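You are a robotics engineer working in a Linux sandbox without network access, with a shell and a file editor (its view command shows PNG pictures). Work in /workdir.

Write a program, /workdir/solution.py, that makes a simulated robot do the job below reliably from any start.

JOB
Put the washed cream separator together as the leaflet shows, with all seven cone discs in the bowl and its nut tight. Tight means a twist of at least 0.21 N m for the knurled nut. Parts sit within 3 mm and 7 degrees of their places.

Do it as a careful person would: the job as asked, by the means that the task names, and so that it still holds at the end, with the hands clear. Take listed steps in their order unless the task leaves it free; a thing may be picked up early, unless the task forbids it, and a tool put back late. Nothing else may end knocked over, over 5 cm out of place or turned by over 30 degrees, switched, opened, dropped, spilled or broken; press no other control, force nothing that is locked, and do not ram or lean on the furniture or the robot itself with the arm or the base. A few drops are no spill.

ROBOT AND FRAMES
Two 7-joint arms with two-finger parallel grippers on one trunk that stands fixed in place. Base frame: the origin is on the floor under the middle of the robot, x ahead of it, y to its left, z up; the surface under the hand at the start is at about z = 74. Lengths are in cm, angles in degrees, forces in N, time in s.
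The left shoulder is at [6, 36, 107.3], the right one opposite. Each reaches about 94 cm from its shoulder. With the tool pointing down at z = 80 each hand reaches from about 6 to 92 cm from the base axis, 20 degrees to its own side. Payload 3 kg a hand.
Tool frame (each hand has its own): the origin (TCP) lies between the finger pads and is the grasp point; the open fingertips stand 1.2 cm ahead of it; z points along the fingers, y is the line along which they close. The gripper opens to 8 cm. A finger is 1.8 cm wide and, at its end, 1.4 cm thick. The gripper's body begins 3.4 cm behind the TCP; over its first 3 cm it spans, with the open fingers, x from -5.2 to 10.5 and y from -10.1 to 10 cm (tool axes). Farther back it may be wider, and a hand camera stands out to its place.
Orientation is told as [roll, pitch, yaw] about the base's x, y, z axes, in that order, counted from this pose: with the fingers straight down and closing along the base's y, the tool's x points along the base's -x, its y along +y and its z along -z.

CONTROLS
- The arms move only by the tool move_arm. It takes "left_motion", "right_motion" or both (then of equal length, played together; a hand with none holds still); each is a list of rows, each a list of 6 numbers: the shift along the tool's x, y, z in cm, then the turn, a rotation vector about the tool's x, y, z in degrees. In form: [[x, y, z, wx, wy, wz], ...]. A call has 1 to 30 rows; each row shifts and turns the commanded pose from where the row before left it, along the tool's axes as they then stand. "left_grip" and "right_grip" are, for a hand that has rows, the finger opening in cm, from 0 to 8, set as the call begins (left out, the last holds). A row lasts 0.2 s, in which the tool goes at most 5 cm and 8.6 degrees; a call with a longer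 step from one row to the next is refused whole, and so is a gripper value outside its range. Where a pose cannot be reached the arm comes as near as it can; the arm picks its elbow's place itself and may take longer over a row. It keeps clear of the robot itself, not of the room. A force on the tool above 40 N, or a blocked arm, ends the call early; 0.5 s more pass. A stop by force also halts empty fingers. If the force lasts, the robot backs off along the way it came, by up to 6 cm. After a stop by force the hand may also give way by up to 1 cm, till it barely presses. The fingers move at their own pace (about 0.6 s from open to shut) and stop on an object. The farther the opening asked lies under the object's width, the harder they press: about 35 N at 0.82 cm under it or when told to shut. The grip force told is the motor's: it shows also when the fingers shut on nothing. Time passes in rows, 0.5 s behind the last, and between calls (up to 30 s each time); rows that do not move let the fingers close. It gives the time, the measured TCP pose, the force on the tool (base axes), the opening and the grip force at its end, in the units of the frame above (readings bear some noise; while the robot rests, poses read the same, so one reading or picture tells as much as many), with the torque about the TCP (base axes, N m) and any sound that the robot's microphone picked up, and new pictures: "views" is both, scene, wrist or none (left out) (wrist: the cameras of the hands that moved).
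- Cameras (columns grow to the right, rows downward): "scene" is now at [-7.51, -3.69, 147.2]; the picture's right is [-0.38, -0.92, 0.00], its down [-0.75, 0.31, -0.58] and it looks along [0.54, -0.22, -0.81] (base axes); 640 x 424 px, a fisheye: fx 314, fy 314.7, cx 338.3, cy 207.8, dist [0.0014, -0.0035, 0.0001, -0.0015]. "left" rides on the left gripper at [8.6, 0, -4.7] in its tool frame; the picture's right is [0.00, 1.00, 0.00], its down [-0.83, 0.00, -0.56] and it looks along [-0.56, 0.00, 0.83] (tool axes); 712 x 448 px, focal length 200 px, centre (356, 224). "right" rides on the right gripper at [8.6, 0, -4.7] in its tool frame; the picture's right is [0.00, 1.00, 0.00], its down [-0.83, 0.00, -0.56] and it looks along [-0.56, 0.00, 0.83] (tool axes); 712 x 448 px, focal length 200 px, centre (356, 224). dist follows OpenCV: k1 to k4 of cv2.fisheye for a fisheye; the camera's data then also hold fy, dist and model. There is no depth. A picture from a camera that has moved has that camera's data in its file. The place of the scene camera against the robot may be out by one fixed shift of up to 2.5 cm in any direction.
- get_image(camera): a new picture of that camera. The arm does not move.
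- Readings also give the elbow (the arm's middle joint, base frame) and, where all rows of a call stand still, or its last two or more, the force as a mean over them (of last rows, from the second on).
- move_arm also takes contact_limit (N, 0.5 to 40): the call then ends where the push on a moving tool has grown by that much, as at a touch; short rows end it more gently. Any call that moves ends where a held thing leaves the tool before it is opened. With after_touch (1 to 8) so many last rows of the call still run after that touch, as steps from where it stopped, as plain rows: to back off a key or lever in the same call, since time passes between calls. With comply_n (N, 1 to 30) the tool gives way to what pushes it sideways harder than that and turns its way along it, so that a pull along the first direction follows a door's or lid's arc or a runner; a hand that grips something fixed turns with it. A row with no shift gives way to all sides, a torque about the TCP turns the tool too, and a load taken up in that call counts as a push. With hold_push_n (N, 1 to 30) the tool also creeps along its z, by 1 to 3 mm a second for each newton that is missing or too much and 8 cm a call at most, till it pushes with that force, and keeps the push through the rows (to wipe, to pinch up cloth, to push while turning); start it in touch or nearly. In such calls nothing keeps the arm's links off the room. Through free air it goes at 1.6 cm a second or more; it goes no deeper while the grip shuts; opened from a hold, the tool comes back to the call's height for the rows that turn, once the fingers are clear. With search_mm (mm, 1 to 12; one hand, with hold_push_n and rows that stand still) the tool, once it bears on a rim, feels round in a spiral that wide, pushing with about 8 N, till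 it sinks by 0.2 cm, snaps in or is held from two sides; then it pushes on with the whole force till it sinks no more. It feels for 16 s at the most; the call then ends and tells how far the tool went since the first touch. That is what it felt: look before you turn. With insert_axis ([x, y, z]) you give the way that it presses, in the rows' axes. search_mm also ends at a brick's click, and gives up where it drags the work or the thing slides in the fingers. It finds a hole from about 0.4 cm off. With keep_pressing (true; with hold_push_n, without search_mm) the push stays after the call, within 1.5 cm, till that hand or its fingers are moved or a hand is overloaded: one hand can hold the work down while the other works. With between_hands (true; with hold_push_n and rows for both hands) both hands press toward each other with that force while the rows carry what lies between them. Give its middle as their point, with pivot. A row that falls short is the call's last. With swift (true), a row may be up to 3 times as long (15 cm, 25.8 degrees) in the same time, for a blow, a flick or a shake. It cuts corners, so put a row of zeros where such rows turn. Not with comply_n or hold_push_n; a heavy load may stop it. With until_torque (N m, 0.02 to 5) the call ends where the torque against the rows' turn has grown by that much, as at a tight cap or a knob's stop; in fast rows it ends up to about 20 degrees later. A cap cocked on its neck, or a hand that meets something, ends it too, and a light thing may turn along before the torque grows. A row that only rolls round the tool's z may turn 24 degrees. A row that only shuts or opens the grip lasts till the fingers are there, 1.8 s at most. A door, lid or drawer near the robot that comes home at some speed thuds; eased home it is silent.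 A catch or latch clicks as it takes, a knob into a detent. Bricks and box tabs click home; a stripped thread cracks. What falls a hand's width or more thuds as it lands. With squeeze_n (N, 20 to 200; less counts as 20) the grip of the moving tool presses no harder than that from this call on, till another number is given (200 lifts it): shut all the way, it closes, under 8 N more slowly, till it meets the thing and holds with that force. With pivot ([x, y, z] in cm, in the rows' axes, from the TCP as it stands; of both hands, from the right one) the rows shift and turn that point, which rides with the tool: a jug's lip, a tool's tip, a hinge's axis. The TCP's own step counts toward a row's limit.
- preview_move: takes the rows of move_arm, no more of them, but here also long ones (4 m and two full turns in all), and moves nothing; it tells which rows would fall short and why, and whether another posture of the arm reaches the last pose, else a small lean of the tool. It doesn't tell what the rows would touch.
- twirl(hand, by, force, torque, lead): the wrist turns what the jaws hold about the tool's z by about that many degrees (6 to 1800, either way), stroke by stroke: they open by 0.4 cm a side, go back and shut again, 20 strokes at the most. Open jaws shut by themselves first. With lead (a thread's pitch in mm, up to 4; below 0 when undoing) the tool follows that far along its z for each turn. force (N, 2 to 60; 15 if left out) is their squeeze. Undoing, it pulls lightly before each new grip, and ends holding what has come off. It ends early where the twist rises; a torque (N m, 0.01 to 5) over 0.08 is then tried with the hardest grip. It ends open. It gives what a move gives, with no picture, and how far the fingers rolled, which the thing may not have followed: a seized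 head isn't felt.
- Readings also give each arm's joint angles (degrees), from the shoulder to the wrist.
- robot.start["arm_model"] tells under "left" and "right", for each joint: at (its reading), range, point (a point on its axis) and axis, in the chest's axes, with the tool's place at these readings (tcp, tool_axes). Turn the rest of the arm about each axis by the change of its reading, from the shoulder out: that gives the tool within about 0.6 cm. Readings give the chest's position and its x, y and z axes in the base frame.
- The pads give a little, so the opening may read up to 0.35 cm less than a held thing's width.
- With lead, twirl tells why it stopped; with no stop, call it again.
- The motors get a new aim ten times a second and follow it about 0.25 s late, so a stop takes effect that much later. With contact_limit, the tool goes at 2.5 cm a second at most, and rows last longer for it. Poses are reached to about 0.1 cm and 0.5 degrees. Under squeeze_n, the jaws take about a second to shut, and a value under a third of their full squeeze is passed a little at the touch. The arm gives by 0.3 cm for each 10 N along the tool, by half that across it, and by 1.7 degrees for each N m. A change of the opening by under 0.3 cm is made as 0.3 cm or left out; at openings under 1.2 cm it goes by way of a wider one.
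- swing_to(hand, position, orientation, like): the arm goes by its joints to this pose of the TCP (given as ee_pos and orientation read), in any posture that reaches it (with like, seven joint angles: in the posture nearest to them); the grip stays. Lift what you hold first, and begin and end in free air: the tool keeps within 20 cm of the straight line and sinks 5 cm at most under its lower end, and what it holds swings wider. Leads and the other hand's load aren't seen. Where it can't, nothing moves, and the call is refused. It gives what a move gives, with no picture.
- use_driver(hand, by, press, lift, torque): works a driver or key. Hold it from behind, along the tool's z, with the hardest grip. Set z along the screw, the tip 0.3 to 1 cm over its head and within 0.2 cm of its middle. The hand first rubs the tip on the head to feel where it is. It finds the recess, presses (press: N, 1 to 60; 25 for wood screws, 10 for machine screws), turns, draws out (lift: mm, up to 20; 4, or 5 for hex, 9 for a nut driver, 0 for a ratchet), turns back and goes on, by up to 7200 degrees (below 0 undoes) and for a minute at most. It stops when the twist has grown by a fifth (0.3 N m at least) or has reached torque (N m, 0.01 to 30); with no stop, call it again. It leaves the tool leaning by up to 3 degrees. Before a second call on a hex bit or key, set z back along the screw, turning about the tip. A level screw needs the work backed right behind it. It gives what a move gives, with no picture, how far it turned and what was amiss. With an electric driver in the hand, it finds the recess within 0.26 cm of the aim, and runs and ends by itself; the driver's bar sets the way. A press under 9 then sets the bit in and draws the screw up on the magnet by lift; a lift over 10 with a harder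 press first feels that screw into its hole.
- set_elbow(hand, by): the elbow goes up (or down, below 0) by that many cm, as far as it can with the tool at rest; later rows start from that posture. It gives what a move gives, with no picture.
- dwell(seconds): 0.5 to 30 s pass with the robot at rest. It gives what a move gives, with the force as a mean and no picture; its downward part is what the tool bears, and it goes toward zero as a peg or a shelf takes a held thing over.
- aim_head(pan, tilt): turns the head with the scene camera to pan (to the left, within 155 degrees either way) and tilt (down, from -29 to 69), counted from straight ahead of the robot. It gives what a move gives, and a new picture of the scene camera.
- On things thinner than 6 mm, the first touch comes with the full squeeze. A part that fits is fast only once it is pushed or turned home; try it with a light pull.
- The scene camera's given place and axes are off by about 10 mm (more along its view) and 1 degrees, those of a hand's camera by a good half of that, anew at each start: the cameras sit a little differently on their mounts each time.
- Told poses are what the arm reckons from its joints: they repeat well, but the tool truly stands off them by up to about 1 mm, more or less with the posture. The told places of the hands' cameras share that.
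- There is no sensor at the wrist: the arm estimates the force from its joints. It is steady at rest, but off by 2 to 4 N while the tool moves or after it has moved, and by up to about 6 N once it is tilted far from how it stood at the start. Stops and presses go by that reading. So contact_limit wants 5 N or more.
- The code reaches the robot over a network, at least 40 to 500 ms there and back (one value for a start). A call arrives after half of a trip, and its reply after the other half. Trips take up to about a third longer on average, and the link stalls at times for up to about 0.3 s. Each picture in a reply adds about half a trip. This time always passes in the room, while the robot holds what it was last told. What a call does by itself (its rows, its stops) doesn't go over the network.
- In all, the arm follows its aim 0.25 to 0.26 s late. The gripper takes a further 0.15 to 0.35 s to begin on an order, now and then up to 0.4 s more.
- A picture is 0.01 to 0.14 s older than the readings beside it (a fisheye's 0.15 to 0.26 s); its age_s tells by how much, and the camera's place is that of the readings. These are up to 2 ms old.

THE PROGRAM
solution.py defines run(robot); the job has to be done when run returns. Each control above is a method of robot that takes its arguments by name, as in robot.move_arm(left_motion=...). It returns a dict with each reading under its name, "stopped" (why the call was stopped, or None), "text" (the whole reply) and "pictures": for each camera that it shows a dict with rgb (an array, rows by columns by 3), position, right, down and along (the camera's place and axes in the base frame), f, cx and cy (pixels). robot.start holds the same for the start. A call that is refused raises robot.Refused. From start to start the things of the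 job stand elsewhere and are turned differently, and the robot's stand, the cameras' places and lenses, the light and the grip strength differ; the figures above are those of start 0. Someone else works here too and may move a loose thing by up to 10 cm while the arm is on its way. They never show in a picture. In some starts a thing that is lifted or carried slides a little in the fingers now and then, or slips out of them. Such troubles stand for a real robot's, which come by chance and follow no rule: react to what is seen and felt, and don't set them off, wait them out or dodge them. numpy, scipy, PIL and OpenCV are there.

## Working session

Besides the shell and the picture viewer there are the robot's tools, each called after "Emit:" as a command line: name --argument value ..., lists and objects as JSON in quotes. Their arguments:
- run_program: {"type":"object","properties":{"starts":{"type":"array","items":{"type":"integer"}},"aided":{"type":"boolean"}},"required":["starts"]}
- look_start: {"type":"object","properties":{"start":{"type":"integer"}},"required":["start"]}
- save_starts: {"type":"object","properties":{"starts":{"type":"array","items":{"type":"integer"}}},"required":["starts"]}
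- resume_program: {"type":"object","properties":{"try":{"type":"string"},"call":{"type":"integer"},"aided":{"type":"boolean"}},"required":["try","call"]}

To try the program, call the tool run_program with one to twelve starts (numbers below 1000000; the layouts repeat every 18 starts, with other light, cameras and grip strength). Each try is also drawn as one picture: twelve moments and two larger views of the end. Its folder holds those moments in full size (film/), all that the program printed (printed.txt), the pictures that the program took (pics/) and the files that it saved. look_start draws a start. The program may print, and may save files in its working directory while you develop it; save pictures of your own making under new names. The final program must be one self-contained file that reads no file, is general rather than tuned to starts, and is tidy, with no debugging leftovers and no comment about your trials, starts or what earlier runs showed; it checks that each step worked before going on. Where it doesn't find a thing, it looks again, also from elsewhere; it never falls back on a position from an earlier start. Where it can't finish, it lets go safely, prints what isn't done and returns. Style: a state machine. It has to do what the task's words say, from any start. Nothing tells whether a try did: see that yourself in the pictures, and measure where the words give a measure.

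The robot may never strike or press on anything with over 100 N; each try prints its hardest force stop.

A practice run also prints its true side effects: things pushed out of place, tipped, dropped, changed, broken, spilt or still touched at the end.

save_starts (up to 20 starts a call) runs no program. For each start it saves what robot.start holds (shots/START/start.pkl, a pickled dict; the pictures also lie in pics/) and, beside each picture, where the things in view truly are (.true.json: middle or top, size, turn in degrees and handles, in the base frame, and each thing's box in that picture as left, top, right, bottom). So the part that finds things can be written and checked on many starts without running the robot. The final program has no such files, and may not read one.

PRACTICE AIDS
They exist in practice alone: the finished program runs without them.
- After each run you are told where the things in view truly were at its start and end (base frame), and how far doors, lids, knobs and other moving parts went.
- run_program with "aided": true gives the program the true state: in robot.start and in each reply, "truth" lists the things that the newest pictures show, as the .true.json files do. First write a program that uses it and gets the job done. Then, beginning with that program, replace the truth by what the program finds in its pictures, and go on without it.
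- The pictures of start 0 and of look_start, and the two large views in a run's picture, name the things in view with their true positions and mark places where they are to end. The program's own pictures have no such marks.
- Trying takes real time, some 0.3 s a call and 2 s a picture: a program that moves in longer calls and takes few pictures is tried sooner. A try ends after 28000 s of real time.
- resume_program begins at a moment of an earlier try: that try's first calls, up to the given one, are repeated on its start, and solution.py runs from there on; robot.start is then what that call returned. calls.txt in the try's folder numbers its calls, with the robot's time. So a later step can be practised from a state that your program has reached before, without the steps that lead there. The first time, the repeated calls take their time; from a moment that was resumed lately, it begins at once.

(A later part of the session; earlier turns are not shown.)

```bash
cd /workdir; cat src/d_scene.py
```

```text
# ---------------------------------------------------------------------------- the scene

SEEN = 0.3


def column(pose, half, radius, top, bore=-np.inf):
    """An obstacle that stands on the table: a rounded box or a tube, as one row of numbers."""
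    return [*pose.p[:2], *pose.R[:2, 0], *half, radius, bore, top]


def columns_of(thing):
    """A few columns that cover a thing in its present pose; a casing's wall is a tube."""
    pose, shape = thing.pose, thing.shape
    radii, heights = np.vstack([shape.outline, np.mean(shape.sides, 1)]).T
    centres = pose(np.outer(heights, UP))
    tops = centres[:, 2] + radii * np.sin(np.radians(pose.tilt))
    wall = (thing.kind in CASINGS and pose.tilt < 3) & (radii > 4.5) & (heights > 1.5)
    bores = np.where(wall, radii - 0.32, -np.inf)
    kept = []
    for i in np.argsort(-tops - radii):
        if not any(tops[j] > tops[i] - 0.2 and bores[j] <= bores[i] + 0.4
                   and radii[j] + 0.2 > radii[i] + length(centres[i, :2] - centres[j, :2])
                   for j in kept):
            kept.append(i)
    columns = [column(Pose(centres[i]), (0, 0), radii[i], tops[i], bores[i]) for i in kept]
    if thing.kind in SPOUT_YAW:
        for point in pose(lattice([5.9, 7.1, 8.3, 9.5], [0], [3.5])):
            columns.append(column(Pose(point), (0, 0), 1.1, point[2]))
    if thing.kind == "drive":
        columns += [column(pose, (6.2, 6.6), 0, TABLE + 0.8),
                    column(pose @ Pose([-5.2, 0, 0]), (0.8, 3.2), 0, TABLE + 3.4)]
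    return columns


def clearance(balls, columns):
    """Distance from each ball (x, y, z, radius) to the nearest of the columns."""
    nearest = np.full(balls.shape[:-1], 50.0, np.float32)
    px, py, pz, size = np.moveaxis(balls.astype(np.float32), -1, 0)
    for x, y, cos, sin, half_x, half_y, radius, bore, top in np.array(columns, np.float32):
        a = abs((px - x) * cos + (py - y) * sin) - half_x
        b = abs((py - y) * cos - (px - x) * sin) - half_y
        aside = outside(a, b)
        nearest = np.minimum(nearest, outside(np.maximum(aside - radius, bore - aside), pz - top))
    return nearest - size


def outside(a, b):
    """Signed distance to a corner, given the signed distances to its two faces."""
    return np.where((a > 0) & (b > 0), np.sqrt(a * a + b * b), np.maximum(a, b))


def best_pose(views, kind, poses, shifts=NO_SHIFT, scenery=()):
    """The pose and shift under which the views show the kind best."""
    scores = np.array([likeness(views, SHAPES[kind], pose, shifts, scenery, 150) for pose in poses])
    i, j = np.unravel_index(scores.argmax(), scores.shape)
    return poses[i].shifted(shifts[j])


def nearest_views(views, point, count=5):
    seeing = [view for view in views if view.sees(point + lattice([-2, 2], [-2, 2], [2])).any()]
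    return sorted(seeing, key=lambda view: length(view.pose.p - point))[:count]


def fitted(views, thing, reaches, scenery):
    """The thing, fitted to the edges in the views and scored."""
    adjust(views, [thing], reaches, scenery)
    thing.score = likeness(views, thing.shape, thing.pose, scenery=scenery)[0]
    return thing


def refit(views, thing, reach, scenery):
    """The thing as the views show it, within a reach of where it was believed to be."""
    pose = thing.pose
    for half, step in ((reach, 0.15), (0.15, 0.05)):
        shifts = lattice(span(half, step), span(half, step), [0])
        pose = best_pose(views, thing.kind, [pose], shifts, scenery)
    if thing.kind == "base" or pose.tilt > 3:
        return fitted(views, Thing(thing.kind, pose, (1, 1, 0.3, 4, 4, 5)), (3, 2, 2, 1.5), scenery)
    return fitted(views, Thing(thing.kind, pose), (2, 1.5, 1.5), scenery)


def refit_held(views, thing, tool, scenery):
    """A thing in the fingers, where it may have slid or swung between the pads."""
    swung = [tool @ Pose(R=turn([0, pitch, 0])) @ tool.inverse() @ thing.pose
             for pitch in span(24, 3)]
    down = lattice([0], [0], np.arange(-1.6, -0.2, 0.08))
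    anywhere = lattice(span(1.2, 0.12), span(0.1, 0.1), span(1.2, 0.12)) @ tool.R.T
    best = None
    for poses, shifts, margin in (([thing.pose], NO_SHIFT, 0), ([thing.pose], down, 0.05),
                                  (swung, NO_SHIFT, 0.05), (swung, anywhere, 0.12)):
        pose = best_pose(views, thing.kind, poses, shifts, scenery)
        found = fitted(views, Thing(thing.kind, pose, (0.1, 0.1, 0.04, 1, 2, 1), tool),
                       (4, 3, 2, 1.5), scenery)
        if not best or found.score > max(SEEN, best.score + margin):
            best = found
    return best


def refit_seated(views, thing, scenery):
    """A thing on the stack, where it may have stuck above its seat."""
    play = 0.3 if thing.kind == "float" else 0.03
    shifts = np.vstack([lattice(span(3 * play, 0.2), span(3 * play, 0.2), np.arange(-0.6, 4, 0.08)),
                        lattice(*[span(0.36 * (thing.kind in CASINGS), 0.06)] * 2, [0])])
    pose = best_pose(views, thing.kind, [thing.pose], shifts, scenery)
    if thing.kind in SPOUT_YAW:
        pose = best_yaw(views, Thing(thing.kind, pose), span(60, 2)).pose
    return fitted(views, Thing(thing.kind, pose, (play, play, 0.3, 3, 3, 3)), (3, 2, 1.5, 1.5),
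                  scenery)


def fit_anyhow(views, kind, middle, scenery):
    """A thing of a kind that lies near a point in any attitude."""
    shape = SHAPES[kind]
    half = 0.9 + 0.15 * max(2 * shape.radius, shape.height)
    coarse, fine = (lattice(*[span(reach, reach / count)] * 3)
                    for reach, count in ((half, 5), (half / 5, 2)))
    hits = []
    for R in tilted(range(0, 91 if kind in REVERSIBLE else 181, 15)):
        pose = Pose(middle - R[:, 2] * shape.height / 2, R)
        pose = pose.shifted(max(0, TABLE - shape.lowest(pose)[2]) * UP)
        shifts = coarse[shape.lowest(pose)[2] + coarse[:, 2] > TABLE - 0.5]
        scores = likeness(views, shape, pose, shifts, scenery, 70)
        hits.append((scores.max(), pose.shifted(shifts[scores.argmax()])))
    found = []
    for _, pose in sorted(hits, key=lambda hit: -hit[0])[:8] + hits[:1]:
        for reaches in ((6, 4, 4, 3, 2), (3, 2, 1.5)):
            pose = best_pose(views, kind, [pose], fine, scenery)
            frame = Pose(pose(shape.height / 2 * UP))
            thing = fitted(views, Thing(kind, pose, (1, 1, 1, 9, 9, 9), frame), reaches, scenery)
            if kind in SPOUT_YAW:
                thing = best_yaw(views, thing, span(180, 4))
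            pose = thing.pose
        found.append(thing)
    upright = max(found, key=lambda thing: thing.score - (thing.pose.tilt > 10))
    level = Pose(upright.middle - shape.height / 2 * UP, spin(upright.pose.yaw))
    level = fitted(views, Thing(kind, level, (1, 1, 1, 0.1, 0.1, 5)), (3, 2, 1.5), scenery)
    return max(found + [level], key=lambda thing: belief(views, thing) + 0.04 * (thing is level))


def belief(views, thing):
    """A fit's score; more if it accounts for many edges, less if it is sunk into the table."""
    edges = sum(len(view.edges(thing.shape, thing.pose)[0]) for view in views)
    sunk = max(0, TABLE - 0.2 - thing.shape.lowest(thing.pose)[2])
    return thing.score + 0.12 * np.log(1 + edges) - 0.15 * sunk


def yaw_scores(views, thing, yaws, scenery=()):
    """How well a thing's straight edges match the views when it is turned by each of the yaws."""
    shape = thing.shape
    if thing.kind in CHANNELS:
        shape, scenery = CHANNELS[thing.kind], [thing, *scenery]
    return np.array([likeness(views, shape, thing.pose @ Pose(R=spin(yaw)), NO_SHIFT, scenery,
                              2000)[0] for yaw in yaws])


def best_yaw(views, thing, yaws):
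    """The thing, turned about its axis so that its straight edges match the views."""
    near = nearest_views(views, thing.pose.p, 6)
    pose = thing.pose @ Pose(R=spin(yaws[yaw_scores(near, thing, yaws).argmax()]))
    return fitted(near, Thing(thing.kind, pose), (3, 2, 1.5), ())


def spout_turn(views, spout, scenery):
    """How far a spout's channel is seen turned from the spout's pose; NaN if it isn't seen."""
    yaws = span(180, 1.5)
    scores = yaw_scores(views, spout, yaws, scenery)
    return yaws[scores.argmax()] if scores.max() > SEEN else np.nan


class Scene:
    """Where everything stands: the drive, the loose parts, the stack and the furniture."""

    def __init__(self):
        self.drive = self.holder = None
        self.loose, self.stack = [], []
        self.boards, self.pegs, self.furniture = [], [], []

    @property
    def things(self):
        return [self.drive] + self.stack + self.loose

    def others(self, thing):
        return [other for other in self.things if other is not thing]

    def columns(self, things):
        fixed = self.boards + self.pegs + self.furniture
        return fixed + [row for thing in things for row in columns_of(thing)]

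    def seat(self, step):
        """Where the part of a step belongs: on its carrier, as near the axis as the play allows."""
        kind, height = STEPS[step]
        drive = self.drive.pose
        carriers = [drive] + [thing.pose for thing in self.stack if thing.kind in CASINGS]
        aside = (carriers[-1].p - drive.p) * [1, 1, 0]
        play = 0 if kind == "stopper" else min(0.09, length(aside))
        return Pose(drive.p + aside - play * unit(aside) + height * UP,
                    spin(drive.yaw + SPOUT_YAW.get(kind, 0)))

    def at_step(self, step, without):
        """The scene as it will be when a later step begins."""
        future = copy.copy(self)
        future.stack = [Thing(STEPS[i][0], self.seat(i)) for i in range(step)]
        left = [kind for kind, _ in STEPS[step:]]
        future.loose = [t for t in self.loose if t.kind in left and t is not without]
        return future

    def on_stack(self, pose):
        return length((pose.p - self.drive.pose.p)[:2]) < 5 and pose.p[2] > TABLE + 4

    def on_table(self, points, margin):
        local = self.drive.pose.local(points)
        return (abs(local[..., :2] - [11.7, 0]) < np.array([35.5, 66.3]) - margin).all(-1)

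    def table_area(self):
        corners = self.drive.pose(lattice([-24, 40], [-66, 66], [0]))
        return list(zip(corners.min(0), corners.max(0) - 1))[:2]

    def missing(self):
        """The kinds of the parts that have not been found."""
        wanted = [kind for kind, _ in STEPS]
        for thing in self.loose + self.stack:
            wanted.remove(thing.kind)
        return wanted

    def find_drive(self, views):
        """Find the drive in either camera's views; tells whether it is there."""
        for own in by_camera(views):
            for found in search(own, "drive", [Pose(TABLE * UP)], ((30, 90), (-54, 42)))[:1]:
                if found.score > (self.drive.score if self.drive else 0.35):
                    self.drive = best_yaw(own, found, span(42, 3))
                    self.find_furniture(own)
        return bool(self.drive)

    def find_parts(self, views):
        """Find the parts on the draining boards, and from them the boards; then the rest."""
        self.loose = []
        self.take_matches(views, RACK_HEIGHT.items())
        if not set(self.missing()) & set(RACK_HEIGHT):
            self.place_boards()
            kinds = self.missing()
            self.take_matches(views, [(kind, 0) for kind in kinds]
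                              + [(kind, BOARD) for kind in kinds if SHAPES[kind].radius < 4])
        return not self.missing()

    def take_matches(self, views, rests):
        """Search for kinds at their heights; where two claim one place, the better match wins."""
        matches = [thing for kind, height in rests
                   for thing in search(views, kind, [Pose((TABLE + height) * UP)],
                                       self.table_area(), 10 if kind == "disc" else 4)
                   if height != BOARD or self.ground(thing.pose.p) > TABLE]
        for thing in sorted(matches, key=lambda thing: -thing.score):
            if thing.score > 0.2 and thing.kind in self.missing() and self.has_room_for(thing):
                spout = thing.kind in SPOUT_YAW
                self.loose.append(best_yaw(views, thing, span(180, 3)) if spout else thing)

    def ground(self, points):
        """Height of the table or the board under a point (or points)."""
        balls = np.insert(points * [1, 1, 0] + TABLE * UP, 3, 0, axis=-1)
        return TABLE + BOARD * (clearance(balls, self.boards) < 0.5)

    def has_room_for(self, thing):
        return all(length((thing.middle - other.middle)[:2])
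                   > 0.7 * (thing.shape.radius + other.shape.radius) for other in self.things)

    def knows(self, thing):
        """Whether a match is only a second sight of a known thing."""
        reach = 0.22 if self.on_stack(thing.pose) else 1.0
        return any(length(thing.middle - other.middle) < reach for other in self.things
                   if other.shape.colour == thing.shape.colour)

    def vanished(self, view, things):
        """Those of the things that the view ought to show clearly, and doesn't."""
        shifts, gone = lattice(span(0.45, 0.15), span(0.45, 0.15), [0]), []
        for thing in things:
            shape, pose, others = thing.shape, thing.pose, self.others(thing)
            if (length(pose.p - view.pose.p) < 35
                    and view.sees(view.edges(shape, pose)[0], others).mean() > 0.7
                    and likeness([view], shape, pose, shifts, others).max() < 0.2):
                gone.append(thing)
        return gone

    def sightings(self, views, kind, area):
        """Points at which a lost part may be: by its outline at rest, then by its colour."""
        shape, middles = SHAPES[kind], []
        rests = [shape.resting(R, TABLE + height) for height in (0, BOARD)
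                 for R in tilted((0, *FALLEN_TILTS.get(kind, ())))]
        rests += [Pose((TABLE + RACK_HEIGHT[kind]) * UP)] if kind in RACK_HEIGHT else []
        for thing in search(views, kind, rests, area, 14):
            if (thing.score > 0.2 and self.has_room_for(thing) and self.on_table(thing.middle, 1)
                    and clearance(np.append(thing.middle, 0), self.furniture) > 0
                    and all(length(thing.middle - middle) > 3 for middle in middles)):
                middles.append(thing.middle)
        yield from middles[:2]
        yield from self.strays(views, kind)

    def strays(self, views, kind):
        """Middles of the patches of a kind's colour that no known thing accounts for."""
        shape, drive = SHAPES[kind], self.drive.pose
        points = drive(np.vstack([
            lattice(np.arange(-24, 40, 0.6), span(66, 0.6), np.arange(0.4, 6.5, 0.7)),
            lattice(span(7, 0.6), span(7, 0.6), np.arange(6.7, 26, 0.7))]))
        votes = np.zeros(len(points))
        for view in views:
            colour, seen = view.read(view.tint(shape.colour, True), points, NO_SHIFT)
            votes += seen[0] & (colour[0] > 0.6)
        points = points[votes > 1]
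        points = points[clearance(np.insert(points, 3, 0, axis=1), self.furniture) > 0.5]
        votes, vetoes = np.zeros((2, len(points)))
        for view in views:
            colour, seen = view.read(view.tint(shape.colour, True), points, NO_SHIFT)
            seen = seen[0] & (length(points - view.pose.p) < 55)
            known = view.read(view.cover(self.things), points, NO_SHIFT)[0][0] > 0
            votes += (seen & ~known) * ramp(colour[0], 0.4, 1)
            vetoes += seen & ~known & (colour[0] < 0.3)
        points = points[(votes > 1.5) & (votes > 5 * vetoes)]
        size, middles = np.hypot(shape.radius, shape.height / 2), []
        points = points[thin_out(points, 4000)]
        while len(points) > 5 and len(middles) < 2:
            neighbours = cKDTree(points).query_ball_point(points, size, return_length=True)
            middle = points[neighbours.argmax()]
            for _ in range(3):
                middle = points[length(points - middle) < 1.6 * size].mean(0)
            middles.append(middle)
            points = points[length(points - middle) > 1.6 * size]
        return middles

    def calibrate(self, views):
        """Fit the cameras' mounts and the places of all things to one another."""
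        mounts = [own[0].mount for own in by_camera(views)]
        for drifts in ([], [view.drift for view in views]):
            offsets = mounts + drifts + [thing.offset for thing in self.things]
            adjust(views, self.things, (3, 2, 1.5, 1.5), offsets=offsets)
            self.loose = [refit(nearest_views(views, thing.pose.p), thing, 0.5, self.others(thing))
                          for thing in self.loose]

    def register(self, view):
        """Correct a view for the arm's small errors, by the drive and what stands on it."""
        marks = [self.drive] + [t for t in self.stack if t.kind not in ("ring", "disc", "float")]
        view.drift = Offset([0.05, 0.05, 0.015, 0.03, 0.03, 0.03])
        scenery = [thing for thing in self.things if thing not in marks]
        adjust([view], marks, (2.5, 2, 1.5), scenery, [view.drift])

    def refit_top(self, view):
        """Measure where the stack's top part stands within its play; tells whether it is there."""
        top = self.stack[-1]
        found = refit([view], top, 0.6, self.others(top))
        if found.score > SEEN:
            self.stack[-1] = Thing(top.kind, Pose(found.pose.at_height(top.pose.p[2]).p))
        return found.score > SEEN / 2

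    def place_boards(self):
        """Place the draining boards with their pegs and rails, by the parts that rest on them."""
        pegs = np.array([thing.pose.p for thing in self.loose if thing.kind in ("disc", "neck")])
        centre, size, yaw = cv2.minAreaRect(pegs[:, :2].astype(np.float32))
        ring, stopper = (next(thing.pose.p for thing in self.loose if thing.kind == kind)
                         for kind in ("ring", "stopper"))
        self.holder = Pose(stopper)
        large = Pose([*centre, 0], spin(yaw))
        small = Pose(ring + 1.2 * unit(ring - stopper), spin(bearing(ring - stopper) + 90))
        self.boards = [column(large, np.array(size) / 2 + 3.7, 0, TABLE + BOARD),
                       column(small, (3.8, 10.6), 0, TABLE + BOARD)]
        self.pegs = [column(Pose(peg), (0, 0), 0.8, TABLE + 4.5) for peg in pegs]
        self.pegs += [column(Pose(stopper), (0, 0), 1.4, TABLE + 2.7),
                      column(small @ Pose([0, -6.4, 0]), (0, 0), 0.7, TABLE + 2.3)]
        self.pegs += [column(small @ Pose([0, y, 0]), (3.4, 0.3), 0, TABLE + 1.5) for y in (0, 2.4)]

    def find_furniture(self, views):
        """Place the leaflet and the two walls beside the table."""
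        poses = [self.drive.pose @ Pose([26, 0, 0], spin(yaw)) for yaw in span(24, 1.5)]
        pose = best_pose(views, "leaflet", poses, lattice(span(14, 0.35), span(24, 8), [0]))
        pose = best_pose(views, "leaflet", [pose], lattice([0], span(20, 0.3), [0]) @ pose.R.T)
        self.furniture = [column(pose @ Pose([(x + 17) / 2, 0, 0]), ((17 - x) / 2, 21.1), 0,
                                 TABLE + 3.1 + x * 1.73) for x in np.arange(0, 15, 1.5)]
        self.furniture += [column(self.drive.pose @ Pose([0, 77, 0]), (80, 10), 0, WALL_TOP),
                           column(self.drive.pose @ Pose([58, 0, 0]), (10, 80), 0, WALL_TOP)]
```

```bash
cd /workdir; cat src/c_vision.py; sed -n 1,162p src/b_shapes.py
```

```text
# ---------------------------------------------------------------------------- pictures

LENS = Pose([8.57, 0, -4.76], turn([0, -34.2, 0]) @ spin(90))
FINGER_BLOCKS = [
    np.vstack([lattice([-0.85, 0.85], [0.1, 1.35], [1.15]),
               lattice([-0.85, 0.85], [0.1, 1.75], [-0.7])]),
    np.vstack([lattice([-0.85, 0.85], [0.9, 1.75], [-0.7]),
               lattice([-0.85, 0.85], [1.9, 3.1], [-2.5]), lattice([-1, 1], [1.3, 3], [-4.5])])]
PALM_BLOCK = lattice([-2, 2.4], [-11, 11], [-3.4, -7])
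NO_SHIFT = np.zeros((1, 3))
PACKING = 100


def pack(image):
    """An image of small numbers in half the memory."""
    return (image * PACKING).round().astype(np.int16)


def sample(image, pixels):
    """A packed image's values between its pixels; zero outside it."""
    flat = pixels.reshape(-1, 2)
    padded = np.zeros(((len(flat) // 512 + 1) * 512, 2), np.float32)
    padded[:len(flat)] = flat
    values = cv2.remap(image, padded.reshape(-1, 512, 2), None, cv2.INTER_LINEAR)
    values = values.reshape(len(padded), -1)[:len(flat)] / np.float32(PACKING)
    return values.reshape(pixels.shape[:-1] + image.shape[2:])


def ramp(value, zero, one):
    return np.clip((value - zero) / (one - zero), 0, 1)


def tint(rgb, colour):
    """How well each pixel fits a colour, from 0 to 1."""
    red, green, blue = cv2.split(rgb.astype(np.float32))
    warm, gold = np.log((red + 8) / (green + 8)), np.log((green + 8) / (blue + 8))
    bright = np.maximum(red, np.maximum(green, blue))
    if colour == "yellow":
        return ramp(gold - warm, 0.2, 0.45)
    if colour == "blue":
        return ramp(gold, 0.03, -0.1)
    if colour == "red":
        return ramp(warm - gold, 0.15, 0.35)
    if colour == "orange":
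        return (ramp(warm, 0.53, 0.68) * ramp(abs(warm - gold - 0.12), 0.57, 0.42)
                * ramp(bright, 70, 100))
    if colour == "black":
        return ramp(bright, 125, 90) * ramp(warm + gold, 0.9, 0.65) * ramp(gold, -0.1, 0)
    return ramp(warm + gold, 0.8, 0.55) * ramp(warm + gold, -0.3, -0.1) * ramp(bright, 55, 85)


class Offset:
    """A small unknown shift and turn, with the spread expected of each of its six numbers."""

    def __init__(self, spread):
        self.spread = np.array(spread, float)
        self.value = np.zeros(6)

    @property
    def pose(self):
        return Pose(self.value[:3], turn(self.value[3:]))


class Thing:
    """A shape at a guessed pose, which pictures correct by an offset within a frame."""

    def __init__(self, kind, pose, spread=(1, 1, 0.02, 0.1, 0.1, 5), frame=None):
        self.kind, self.shape = kind, SHAPES[kind]
        self.guess, self.frame = pose, frame or Pose(pose.p)
        self.offset = Offset(spread)
        self.pose = pose
        self.score = 0.0

    def update(self):
        self.pose = self.frame @ self.offset.pose @ self.frame.inverse() @ self.guess

    @property
    def middle(self):
        return self.pose(self.shape.height / 2 * UP)

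    def hides(self, points, eye):
        ray, gap = unit(eye - points), self.middle - points
        size = np.hypot(self.shape.radius, self.shape.height / 2)
        hidden = length(np.cross(gap, ray)) < size
        if hidden.any():
            hidden[hidden] = self.shape.hides(self.pose.local(points[hidden]), self.pose.local(eye))
        return hidden


class View:
    """One picture of a hand camera."""

    def __init__(self, picture, mount, opening):
        axes = np.array([picture["right"], picture["down"], picture["along"]], float).T
        left, _, right = np.linalg.svd(axes)
        self.told = Pose(picture["position"], left @ right)
        self.focal = float(picture["f"])
        self.centre = np.array([picture["cx"], picture["cy"]], np.float32) - 0.5
        self.mount, self.opening = mount, opening
        self.drift = Offset([0.03] * 3 + [0.05] * 3)
        rgb = cv2.GaussianBlur(np.asarray(picture["rgb"], np.float32), (0, 0), 0.7)
        gx, gy = cv2.Scharr(rgb, cv2.CV_32F, 1, 0) / 32, cv2.Scharr(rgb, cv2.CV_32F, 0, 1) / 32
        xx, yy, xy = ((a * b).sum(2) for a, b in ((gx, gx), (gy, gy), (gx, gy)))
        grain = np.dstack([xx - yy, 2 * xy]) / (xx + yy + 7 ** 2)[..., None]
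        self.rgb, self.gx, self.gy = rgb.round().astype(np.uint8), pack(gx), pack(gy)
        self.grain = pack(cv2.GaussianBlur(grain, (0, 0), 0.8))
        self.tints = {}
        self.update()
        self.mask_hand()

    def update(self):
        self.pose = self.told @ self.drift.pose @ self.mount.pose

    def pixel(self, local):
        return self.focal * local[..., :2] / np.maximum(local[..., 2:], 0.5) + self.centre

    def project(self, points):
        return self.pixel(self.pose.local(points))

    def mask_hand(self):
        """Mark the pixels: 2 where they are free, 1 where they show the camera's own hand."""
        lens = LENS @ self.mount.pose
        blocks = [(block + [0, self.opening / 2, 0]) * [1, side, 1]
                  for block in FINGER_BLOCKS for side in (-1, 1)] + [PALM_BLOCK]
        free = np.zeros(self.rgb.shape[:2], np.uint8)
        free[2:-2, 2:-2] = 2 * PACKING
        for block in blocks:
            corners = self.pixel(lens.local(block)).round().astype(np.int32)
            cv2.fillConvexPoly(free, cv2.convexHull(corners), PACKING)
        self.free = cv2.erode(free, np.ones((3, 3), np.uint8))

    def cover(self, things):
        """An image that marks the pixels which the things take up."""
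        image = np.zeros(self.free.shape, np.uint8)
        for thing in things:
            shape = thing.shape
            blocks = [np.vstack([shape.circle(r, z, 2) for r, z in side]) for side in shape.sides]
            for block in blocks + [shape.edges[length(shape.edges[:, :2]) > shape.radius + 0.1]]:
                local = self.pose.local(thing.pose(block[:, :3]))
                if len(block) and local[:, 2].min() > 2:
                    corners = self.pixel(local).round().astype(np.int32)
                    cv2.fillConvexPoly(image, cv2.convexHull(corners), PACKING)
        return cv2.dilate(image, np.ones((9, 9), np.uint8))

    def sees(self, points, others=()):
        seen = self.read(self.free, points, NO_SHIFT)[1][0]
        for other in others:
            seen &= ~other.hides(points, self.pose.p)
        return seen

    def edges(self, shape, pose):
        """A shape's visible edge points, with their normals in the picture."""
        points, tangents = shape.visible_edges(pose.local(self.pose.p))
        along = unit(self.project(pose(points + 0.01 * tangents)) - self.project(pose(points)))
        return pose(points), along[:, ::-1] * [-1, 1]

    def tint(self, colour, widened):
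        if colour not in self.tints:
            exact = pack(tint(self.rgb, colour)).astype(np.uint8)
            self.tints = {colour: (exact, cv2.dilate(exact, np.ones((5, 5), np.uint8)))}
        return self.tints[colour][widened]

    def read(self, image, points, shifts):
        """An image's values at the points under each shift, and where they are in view."""
        x, y, depth = (a + b[:, None] for a, b in zip(self.pose.local(points).T.astype(np.float32),
                                                      (shifts @ self.pose.R).T.astype(np.float32)))
        scale = self.focal / np.maximum(depth, 0.5)
        pixels = np.stack([x * scale + self.centre[0], y * scale + self.centre[1]], -1)
        _, by_y, by_depth = LENS.R[0].astype(np.float32)
        before_fingers = by_y * y + by_depth * depth > 0.9 - float(LENS(self.mount.value[:3])[0])
        seen = (sample(self.free, pixels) + before_fingers >= 2) & (depth > 2)
        return sample(image, pixels), seen

    def edge_gaps(self, points, normals, reach):
        """Distance in pixels from each point to an edge along its normal, and trust in it."""
        steps = span(reach + 0.5, 0.5)
        pixels = self.project(points)[:, None] + steps[:, None] * normals[:, None]
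        gx, gy = sample(self.gx, pixels), sample(self.gy, pixels)
        nx, ny = normals[:, 0, None, None], normals[:, 1, None, None]
        across, along = length(gx * nx + gy * ny), length(gx * ny - gy * nx)
        inner = across[:, 1:-1]
        peaks = ((inner >= across[:, :-2]) & (inner > across[:, 2:])
                 & (inner > 2 * along[:, 1:-1]) & (inner > 3))
        best = (peaks * inner / (inner + 25) * np.exp(-0.5 * (steps[1:-1] / reach) ** 2)).argmax(1)
        rows = np.arange(len(best))
        before, peak, after = (across[rows, best + i] for i in range(3))
        gaps = steps[best + 1] + (before - after) / np.minimum(before - 2 * peak + after, -1e-6) / 4
        found = peaks[rows, best]
        return np.where(found, gaps, 0), found * peak / (peak + 12)


def by_camera(views):
    mounts = {id(view.mount): view.mount for view in views}.values()
    return [[view for view in views if view.mount is mount] for mount in mounts]


def motion_rows(frame, points, slopes):
    """How pixel gaps change with a shift and a turn (in degrees) of points within a frame."""
    slopes = slopes @ frame.R
    return np.hstack([slopes, np.radians(np.cross(frame.local(points), slopes))])


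def adjust(views, things, reaches, scenery=(), offsets=None):
    """Fit the offsets (those of the things, unless given) to the edges in the views."""
    offsets = offsets or [thing.offset for thing in things]
    slots = {id(offset): np.arange(6 * i, 6 * i + 6) for i, offset in enumerate(offsets)}
    for reach in reaches:
        normal = np.diag(np.concatenate([offset.spread for offset in offsets]) ** -2)
        pull = -normal @ np.concatenate([offset.value for offset in offsets])
        for view, thing in itertools.product(views, things):
            if length(thing.pose.p - view.pose.p) > 55:
                continue
            points, normals = view.edges(thing.shape, thing.pose)
            others = [other for other in (*things, *scenery)
                      if other is not thing and length(other.pose.p - thing.pose.p) < 25]
            seen = view.sees(points, others)
            points, normals = points[seen], normals[seen]
            gaps, trust = view.edge_gaps(points, normals, reach)
            trust /= 1 + (gaps / max(0.5, reach / 3)) ** 2
            local = view.pose.local(points)
            depthwise = -(normals * local[:, :2]).sum(1) / local[:, 2]
            slopes = view.focal / local[:, 2:] * np.c_[normals, depthwise] @ view.pose.R.T
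            moved = thing.frame.shifted(thing.frame.R @ thing.offset.value[:3])
            camera_rows = -motion_rows(view.pose, points, slopes)
            terms = [(slots[id(offset)], rows) for offset, rows in (
                (thing.offset, motion_rows(moved, points, slopes)),
                (view.mount, camera_rows), (view.drift, camera_rows)) if id(offset) in slots]
            if terms:
                slot, rows = (np.hstack(column) for column in zip(*terms))
                normal[np.ix_(slot, slot)] += rows.T @ (rows * trust[:, None])
                pull[slot] += rows.T @ (trust * gaps)
        for offset, step in zip(offsets, np.linalg.solve(normal, pull).reshape(-1, 6)):
            offset.value += step
        for item in (*views, *things):
            item.update()


def thin_out(points, count):
    return np.linspace(0, len(points) - 1, min(count, len(points))).astype(int)


def mean_over_views(views, pose, shifts, scenery, detail, marks_in):
    """Weighted mean of the evidence at a shape's marks, for each of the shifts."""
    total, count = np.zeros((2, len(shifts)))
    for view in views:
        points, image, factors = marks_in(view)
        chosen = thin_out(points, detail)
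        weight = (20 / max(20, length(pose.p - view.pose.p))) ** 2 / max(1, len(chosen))
        for other in scenery:
            hidden = other.hides(points[chosen], view.pose.p)
            chosen = chosen[~hidden]
            count += 0.3 * weight * hidden.sum()
        values, seen = view.read(image, points[chosen], shifts)
        if factors is not None:
            values = values[..., 0] * factors[0][chosen] + values[..., 1] * factors[1][chosen]
        total += weight * (values * seen).sum(1)
        count += weight * seen.sum(1)
    return total / (count + 0.03)


def colour_match(views, shape, pose, shifts=NO_SHIFT, scenery=(), widened=False):
    def marks_in(view):
        skin = shape.visible_skin(pose.local(view.pose.p))
        return pose(skin), view.tint(shape.colour, widened), None

    return mean_over_views(views, pose, shifts, scenery, 30, marks_in)


def likeness(views, shape, pose, shifts=NO_SHIFT, scenery=(), detail=400):
    """How well the views show the shape at the pose, from 0 to 1, for each of the shifts."""
    def marks_in(view):
        points, normals = view.edges(shape, pose)
        nx, ny = normals.T.astype(np.float32)
        return points, view.grain, (nx * nx - ny * ny, 2 * nx * ny)

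    outline = mean_over_views(views, pose, shifts, scenery, detail, marks_in)
    colour = colour_match(views, shape, pose, shifts, scenery)
    return np.maximum(outline, 0) * ramp(colour, -0.2, 0.6)


def find_mount(views, thing):
    """Correct a camera's shift on its mount by a thing seen from all sides; gives its pose."""
    shifts = lattice(span(3, 0.15), span(3, 0.15), span(1.5, 0.75))
    rows, wanted, trust = [], [], []
    for view in views:
        axes = turn(lean(unit(view.pose.p - thing.middle))).T
        scores = likeness([view], thing.shape, thing.pose, shifts @ axes, detail=120)
        rows.append(np.c_[axes[:2, :2], -axes[:2] @ view.told.R])
        wanted.append(shifts[scores.argmax(), :2])
        trust += [scores.max() ** 2] * 2
    rows, wanted, weights = np.vstack(rows), np.hstack(wanted), np.array(trust)
    for _ in range(10):
        answer = np.linalg.lstsq(rows * weights[:, None], wanted * weights, rcond=None)[0]
        weights = trust / np.hypot(0.15, rows @ answer - wanted)
    views[0].mount.value[:3] += answer[2:]
    for view in views:
        view.update()
        view.mask_hand()
    return thing.pose.shifted([*answer[:2], 0]).at_height(TABLE)


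def search(views, kind, rests, area, count=4):
    """The best matches of a kind of thing within an area, in any of its resting poses."""
    shape, tile = SHAPES[kind], 12.0
    coarse = lattice(span(tile / 2, 1), span(tile / 2, 1), [0])
    fine = lattice(span(1 / 3, 1 / 3), span(1 / 3, 1 / 3), [0])
    hits = []
    for centre in lattice(*(np.arange(a + tile / 2, b + tile / 2, tile) for a, b in area), [0]):
        corners = centre + TABLE * UP + lattice([-5, 0, 5], [-5, 0, 5], [2])
        merit = [view.sees(corners).mean() / length(corners[4] - view.pose.p) for view in views]
        near = [views[i] for i in np.argsort(merit)[-4:] if merit[i] > 0]
        for rest in rests:
            pose = rest.shifted(centre)
            coloured = coarse[colour_match(near, shape, pose, coarse, widened=True) > 0.4]
            shifts = (coloured[:, None] + fine).reshape(-1, 3)
            if len(shifts):
                scores = likeness(near, shape, pose, shifts, detail=90)
                while scores.max() > 0.1:
                    best = shifts[scores.argmax()]
                    hits.append((scores.max(), pose.shifted(best), near))
                    scores[length(shifts - best) < 3] = 0
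    found = []
    for _, pose, near in sorted(hits, key=lambda hit: -hit[0]):
        thing = Thing(kind, pose)
        if len(found) < count and all(length(thing.middle - other.middle) > 2 for other in found):
            adjust(near, [thing], (2.5, 2, 1.5))
            thing.score = likeness(near, shape, thing.pose)[0]
            found.append(thing)
    return sorted(found, key=lambda thing: -thing.score)


# ---------------------------------------------------------------------------- the parts

RIM = True
ALL_ROUND = (0, 0, 0)


class Shape:
    """A body of revolution, given by its closed (r, z) outline, with extra straight edges.

    Corners marked RIM show as circles in a picture.  A straight edge is given by its ends
    and the side from which it can be seen.  The origin is the middle of the foot.
    """

    GAP = 0.3

    def __init__(self, colour, outline, lines=()):
        self.colour = colour
        self.outline = np.array([corner[:2] for corner in outline], float)
        self.radius, self.height = self.outline.max(0)
        self.sides = list(zip(self.outline, np.roll(self.outline, -1, 0)))
        edges = [self.circle(*corner[:2], self.GAP) for corner in outline if len(corner) > 2]
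        facing = [ALL_ROUND] * len(edges) + [line[2] for line in lines]
        edges += [self.line(*np.array(line[:2], float), self.GAP) for line in lines]
        self.edges = np.vstack(edges)
        self.facing = np.repeat(facing, [len(edge) for edge in edges], 0)
        self.skin = np.vstack([self.band(a, b) for a, b in self.sides
                               if a[0] + b[0] > 0 and length(b - a) > 0.45])

    def band(self, a, b):
        """Points round the middle of one side of the outline, with their normals."""
        points, tangents = np.hsplit(self.circle(*(a + b) / 2, self.radius / 4), 2)
        dr, dz = unit(b - a)
        return np.hstack([points, dz * np.cross(tangents, UP) - dr * UP])

    @staticmethod
    def circle(r, z, gap):
        yaws = np.linspace(0, 360, int(np.clip(2 * np.pi * r / gap, 16, 90)), endpoint=False)
        return np.hstack([r * heading(yaws) + z * UP, heading(yaws + 90)])

    @staticmethod
    def line(a, b, gap):
        count = max(1, int(length(b - a) / gap))
        share = (np.arange(count)[:, None] + 0.5) / count
        return np.hstack([a + share * (b - a), np.tile(unit(b - a), (count, 1))])

    def lowest(self, pose):
        """The body's lowest point."""
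        way = -unit(pose.R[2] * [1, 1, 0])
        corners = pose(self.outline @ np.array([way, UP]))
        return corners[corners[:, 2].argmin()]

    def resting(self, R, height=0.0):
        """The body's pose in an attitude on a level surface, its middle over the origin."""
        pose = Pose(-R[:, 2] * self.height / 2, R)
        return pose.shifted((height - self.lowest(pose)[2]) * UP)

    def distance(self, points):
        """Distance from each of the points (in the body's own frame) to its surface."""
        sides = np.roll(self.outline, -1, 0) - self.outline
        gaps = np.c_[length(points[:, :2]), points[:, 2]][:, None] - self.outline
        shares = np.clip((gaps * sides).sum(2) / (sides * sides).sum(1), 0, 1)
        return length(gaps - shares[..., None] * sides).min(1)

    def hides(self, points, eye):
        """Which of the points this body hides from the eye (all in its own frame)."""
        ray = unit(eye - points)
        start = self.outline
        dr, dz = (np.roll(start, -1, 0) - start).T
        dz = np.where(abs(dz) < 1e-3, 1e-3, dz)
        r0 = start[:, 0] + dr / dz * (points[:, 2:] - start[:, 1])
        growth = dr / dz * ray[:, 2:]
        a = (ray[:, :2] ** 2).sum(1, keepdims=True) - growth ** 2
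        a = np.where(abs(a) < 1e-12, 1e-12, a)
        b = (points[:, :2] * ray[:, :2]).sum(1, keepdims=True) - r0 * growth
        c = (points[:, :2] ** 2).sum(1, keepdims=True) - r0 ** 2
        square = b * b - a * c
        root = np.sqrt(np.maximum(square, 0))
        hidden = np.zeros(len(points), bool)
        for distance in ((-b - root) / a, (-b + root) / a):
            share = (points[:, 2:] + distance * ray[:, 2:] - start[:, 1]) / dz
            hidden |= ((square > 0) & (distance > 0.12) & (share >= 0) & (share <= 1)).any(1)
        return hidden

    def visible_skin(self, eye):
        """Points of the surface that face the eye squarely enough to show their colour."""
        points, normals = np.hsplit(self.skin, 2)
        points = points[(unit(eye - points) * normals).sum(1) > 0.4]
        return points[~self.hides(points, eye)]

    def visible_edges(self, eye):
        """Points and tangents of the rims, edges and silhouettes that the eye sees."""
        edges = [self.edges[((eye - self.edges[:, :3]) * self.facing).sum(1) >= 0]]
        distance, yaw = max(length(eye[:2]), 1e-6), bearing(eye)
        for (r0, z0), (r1, z1) in self.sides:
            if z1 - z0 < 0.35 or r0 + r1 == 0:
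                continue
            cosine = (r0 + (r1 - r0) / (z1 - z0) * (eye[2] - z0)) / distance
            if abs(cosine) < 0.9:
                for way in heading(yaw + np.degrees(np.arccos(cosine)) * np.array([-1, 1])):
                    edges.append(self.line((r0 + 0.003) * way + z0 * UP,
                                           (r1 + 0.003) * way + z1 * UP,
                                           self.GAP * length(eye) / distance))
        edges = np.vstack(edges)
        edges = edges[~self.hides(edges[:, :3], eye)]
        return edges[:, :3], edges[:, 3:]


def wire_shape(colour, lines, skin):
    """A shape that has only straight edges, and some points of its surface with their normals."""
    shape = Shape(colour, [(0, 0), (0.5, 0), (0, 0.1)], lines)
    shape.skin = skin
    return shape


def leaflet():
    """The leaflet, which leans back from the middle of its lower edge."""
    left, right, rise = np.array([[0, 21.05, 0.47], [0, -21.05, 0.47], [15, 0, 26]])
    ends = [(left, right), (left, left + rise), (right, right + rise), (left + rise, right + rise)]
    return wire_shape("pale", [(a, b, ALL_ROUND) for a, b in ends],
                      lattice([1], span(19, 1), [2.2], [-0.87], [0], [0.5]))


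def plate(x, y, top):
    """Edges of a rectangular plate."""
    corners = np.array([(x, y, 0), (-x, y, 0), (-x, -y, 0), (x, -y, 0)])
    sides = list(zip(corners, np.roll(corners, 1, 0)))
    return ([(a + top * UP, b + top * UP, ALL_ROUND) for a, b in sides]
            + [(a, b, unit(a + b) - 0.3 * UP) for a, b in sides])


def channel(top):
    """Edges of a spout's channel, which slopes away along x."""
    end, low = top - 0.52, top - 1.83
    lines = [((5, y, top), (10.37, y, end), ALL_ROUND) for y in (-0.9, -0.63, 0.63, 0.9)]
    for y in (-0.9, 0.9):
        lines += [((5, y, top - 1.3), (10.37, y, low), (0, y, -0.15)),
                  ((10.37, y, end), (10.37, y, low), (0, y, -0.15))]
    return lines + [((10.37, -0.9, low), (10.37, 0.9, low), (1, 0, 0)),
                    ((10.37, -0.6, low + 0.3), (10.37, 0.6, low + 0.3), (1, 0, 0))]


SKIRT = [(5.1, 0.8), (5.1, 0), (5.39, 0, RIM), (5.39, 0.98, RIM), (5, 0.98)]
SHAPES = {
    "leaflet": leaflet(),
    "drive": Shape("pale", [(0, 0.6), (5.71, 0.6), (4.79, 4.38), (4.88, 4.9), (5, 4.9),
                            (5, 6.5, RIM), (4.49, 6.6, RIM), (4.49, 5.65, RIM), (0.92, 5.7),
                            (0.91, 6, RIM), (0, 6)], plate(6.2, 6.6, 0.6)),
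    "base": Shape("pale", [(0, 0), (1.2, 0), (1.2, 0.7), (3.25, 0.71, RIM), (3.28, 1.38, RIM),
                           (2.43, 1.38), (2.43, 1.68, RIM), (1.18, 3.34, RIM), (0.8, 3.34),
                           (0.8, 8.9), (0.6, 9.2, RIM), (0, 9.2)]),
    "ring": Shape("orange", [(3, 0, RIM), (3, 0.5, RIM), (2.5, 0.5, RIM), (2.5, 0, RIM)]),
    "disc": Shape("pale", [(2.5, 0), (2.7, 0.22, RIM), (1.23, 1.72, RIM), (0.86, 1.7, RIM)]),
    "neck": Shape("yellow", [(2.5, 0), (2.7, 0.2, RIM), (1.24, 1.71, RIM), (1.24, 2.61, RIM),
                             (0.86, 2.6, RIM), (0.86, 1.7)]),
    "hood": Shape("pale", [(3.19, 0, RIM), (3.19, 3.41, RIM), (1.69, 4.91, RIM),
                           (1.69, 6.11, RIM), (0.87, 6.11, RIM), (0.87, 5.6), (2.9, 3.3),
                           (2.9, 0, RIM)]),
    "nut": Shape("yellow", [(1.36, 0, RIM), (1.36, 1.2, RIM), (0.83, 1.2, RIM), (0.83, 0)]),
    "milk": Shape("blue", SKIRT + [(5, 5.6, RIM), (4.69, 5.69, RIM), (4.69, 1), (3.8, 1),
                                   (3.75, 3.24), (3.66, 3.24, RIM), (3.66, 0.8)], channel(3.75)),
    "cream": Shape("yellow", SKIRT + [(4.97, 4.39, RIM), (4.69, 4.41, RIM), (4.69, 1), (3.7, 1),
                                      (2.6, 3.16), (2.42, 3.16, RIM), (3.6, 0.8)], channel(3.1)),
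```

```bash
cd /workdir; cat dev/hook.py; cat dev/replay.py | head -50
```

```text
# ---- development only: log and record
import pickle, time, traceback
np.set_printoptions(precision=2,suppress=True,linewidth=220)
KN={'bowl base':'base','rubber ring':'ring','cone disc':'disc','necked disc':'neck','bowl hood':'hood','milk spout':'milk','cream spout':'cream','float chamber':'chamber','float':'float','milk vat':'vat','vat stopper':'stopper','knurled nut':'nut'}
LOG=[]; REC=[]; DEV={}
def log(*a):
    LOG.append(' '.join(f'{x:.2f}' if isinstance(x,(float,np.floating)) else str(x) for x in a))
    if DEV.get('echo'): print(LOG[-1])
def strip(r):
    r=dict(r); r['pictures']={k:{a:(cv2.imencode('.png',np.asarray(b),[cv2.IMWRITE_PNG_COMPRESSION,1])[1] if a=='rgb' and False else b) for a,b in p.items() if a!='rgb'} for k,p in (r.get('pictures') or {}).items()}; return r
class Recorder:
    def __init__(s,r): s.r=r; s.start=r.start; s.Refused=r.Refused; REC.append(('start',{},strip(r.start)))
    def __getattr__(s,name):
        def f(**k):
            try: r=getattr(s.r,name)(**k)
            except s.Refused as e: REC.append((name,k,str(e))); log('  REFUSED',name,e); raise
            REC.append((name,k,strip(r)))
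            if r.get('pictures'): DEV['truth']=r.get('truth',[])
            h=k.get('hand') or ('left' if 'left_motion' in k else 'right')
            if name=='preview_move':
                if 'every row' not in r['text']: log('  preview',r['text'][:200].replace('\n',' '))
            elif name!='get_image':
                DEV['t']=r['t']; extra={a:b for a,b in r.items() if not a.startswith(('left','right','chest','head','stop')) and a not in('t','text','pictures','truth')}
                if r['stopped'] or extra: log('  #%d'%(len(REC)-1),name,np.array(r[h+'_ee_pos']),'w',r[h+'_gripper_width'],str(r['stopped']).replace('the force on the tool changed by as much as was asked','TOUCH').split('; the c')[0][-110:],extra or '')
            return r
        return f
def _err(t):
    best=None
    for x in DEV.get('truth',[]):
        if KN.get(x['name'])==t.kind:
            c=t.pose([2.5*(t.kind in SPOUT_YAW),0,t.shape.height/2]); e=c-x['centre']
            if best is None or length(e)<length(best[0]): best=(e,x['tilt'])
    return f'err {best[0]} truetilt {best[1]}' if best else ''
def _fit(name):
    f=globals()[name]
    def g(views,thing,*a,**k):
        t=f(views,thing,*a,**k)
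        if DEV.get('state')!='survey':
            R=a[0].R if name=='refit_held' else np.eye(3)
            log('  #%d'%(len(REC)-1),name,t.kind,'score',t.score,'d',(t.middle-thing.middle)@R,'rot',(turn_vector(t.pose.R@thing.pose.R.T)@R).round(1),_err(t))
            if 'fit' in DEV: DEV['fit'](name,views,thing,t)
        return t
    globals()[name]=g
for _n in ('refit','refit_held','refit_seated'): _fit(_n)
_fa=fit_anyhow
def fit_anyhow(views,kind,middle,scenery):
    t=_fa(views,kind,middle,scenery); log('  #%d'%(len(REC)-1),'anyhow',kind,len(views),'at',middle,'->',t.middle,'tilt %.0f'%t.pose.tilt,'score',t.score,_err(t)); return t
_tw=Arms.try_twist
def _tw2(s,*a):
    x=_tw(s,*a); log('  twist',x,[(r[a[0]+'_wrist_torque'][2],r[a[0]+'_orientation'][2]) for n,k,r in REC[-4:]]); return x
Arms.try_twist=_tw2
def _state(name):
    f=getattr(Job,name)
    def g(s,*a):
        DEV['state']=name; DEV['job']=s; r=f(s,*a); nxt=getattr(r,'__name__',r)
        if name=='survey' and nxt=='choose': log('survey drive',s.scene.drive.pose.p,s.scene.drive.pose.yaw,*[m.value for m in s.arms.mounts.values()])
        elif name=='choose' and nxt=='approach':
            p=s.plan; ts=lambda t:'%.0f/%.0f'%(Pose(R=t.R@FINGERS_DOWN).yaw,Pose(R=t.R@FINGERS_DOWN).tilt)
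            log('STEP',s.step,s.part.kind,'try',len(s.tried),'#%d'%len(REC),'t',round(DEV['t']),'real',round(time.time()-DEV['t0']),p.hand,p.grip.style,s.part.pose.p,ts(p.pick),ts(p.place),'cost',p.cost,'' if s.scene.on_stack(p.goal) else f'ASIDE {p.goal.p}')
        elif name in('lower','set_by') and nxt=='release': log('  foot',s.foot()-s.plan.goal.p[2],'xy',((s.tool@s.hold.inverse()).p-s.goal().p)[:2])
        elif (name,nxt) not in(('approach','grasp'),('grasp','carry'),('carry','lower'),('carry','set_by'),('release','check'),('check','accept'),('check','tighten'),('tighten','accept'),('choose','finish'),('release','choose'),('inspect','choose')): log('  !!',name,'->',nxt,'#%d'%len(REC),'w',s.arms.opening(s.hand))
        return r
    g.__name__=name; setattr(Job,name,g)
for _n in 'survey choose approach grasp carry set_by lower release check tighten lost find judge press recentre put_down inspect'.split(): _state(_n)
def run(robot):
    t=DEV['t0']=time.time(); c=time.process_time()
    try: Job(Recorder(robot)).run()
    except Exception: print(traceback.format_exc()[-900:])
    finally:
        open('log.txt','w').write('\n'.join(LOG)+'\n'); pickle.dump(REC,open('rec.pkl','wb'))
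        import resource; print('MB',resource.getrusage(0).ru_maxrss//1000,'real',round(time.time()-t),'cpu',round(time.process_time()-c),' '.join(l.split()[1]+'>'+l.split()[3]+l.split()[4] for l in LOG if '!!' in l and 'find -> judge' not in l)[:420])
# helpers to work on a recorded run
exec(open('/workdir/dev/use.py').read())
def loadrun(name):
    d=f'/workdir/runs/{name}'; R=pickle.load(open(d+'/rec.pkl','rb'))
    for h in HANDS+('scene',):
        fs=[(f,json.load(open(f[:-4]+'.json'))) for f in sorted(glob.glob(d+f'/pics/*_{h}.png'),key=lambda f:int(os.path.basename(f).split('_')[0]))]; i=0
        for n,k,r in R:
            if not isinstance(r,str) and h in r['pictures']:
                p=r['pictures'][h]
                for j in range(i,len(fs)):
                    if 'position' not in fs[j][1] or length(np.array(fs[j][1]['position'])-p['position'])<.03: p['file']=fs[j][0]; i=j+1; break
    return R
def withrgb(r):
    r=dict(r); r['pictures']={h:dict(p,rgb=cv2.imread(p['file'])[...,::-1].copy()) for h,p in r['pictures'].items() if 'file' in p}; return r
def reading(R,i):
    while isinstance(R[i][2],str) or 'left_ee_pos' not in R[i][2]: i-=1
    return R[i][2]
def toolat(R,i,h):
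    r=reading(R,i); return Pose(r[h+'_ee_pos'],Rotation.from_euler('xyz',r[h+'_orientation'],degrees=True).as_matrix()@FINGERS_DOWN)
def viewat(R,i,h,m):
    p=withrgb(R[i][2])['pictures'][h]; v=View(p,m,reading(R,i)[h+'_gripper_width']); v.raw=p['rgb']; v.i=i; v.truth=R[i][2].get('truth'); return v
def viewsof(R,h,m,a=0,b=10**6):
    return [viewat(R,i,h,m) for i in range(a,min(b,len(R))) if not isinstance(R[i][2],str) and h in R[i][2]['pictures']]
class End(Exception): pass
class Fake:
    class Refused(Exception): pass
    def __init__(s,R): s.R=R; s.i=0; s.start=withrgb(R[0][2])
    def __getattr__(s,name):
        def f(**k):
            s.i+=1
            if s.i>=len(s.R) or s.R[s.i][0]!=name: raise End((s.i,name))
            if isinstance(s.R[s.i][2],str): raise s.Refused(s.R[s.i][2])
            return withrgb(s.R[s.i][2])
        return f
def surveyed(R):
    J=Job(Fake(R)); J.survey(); return J
def err(t,tr):
    E=[t.pose([2.5*(t.kind in SPOUT_YAW),0,t.shape.height/2])-x['centre'] for x in tr or [] if KN.get(x['name'])==t.kind]
    return min(E,key=length) if E else None
def snap(n):
    R=loadrun(n); d=pickle.load(open(f'/workdir/dev/snaps/{n}.pkl','rb')); d['R']=R; M={}
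    for h in HANDS: M[h]=Offset([.8]*3+[.5]*3); M[h].value=d['mounts'][h].copy()
    d['M']=M; return d
def thing(t): return Thing(t[0],Pose(t[1],t[2]))
def sceneof(d,o=None):
    o=o or d; S=Scene(); S.drive=thing(o['drive']); S.stack=[thing(t) for t in o['stack']]; S.loose=[thing(t) for t in o['loose']]; S.boards,S.pegs,S.furniture=d['fixed']; S.holder=Pose(d['holder']); return S
def viewof(d,o): return viewat(d['R'],o['i'],o['hand'],d['M'][o['hand']])
```

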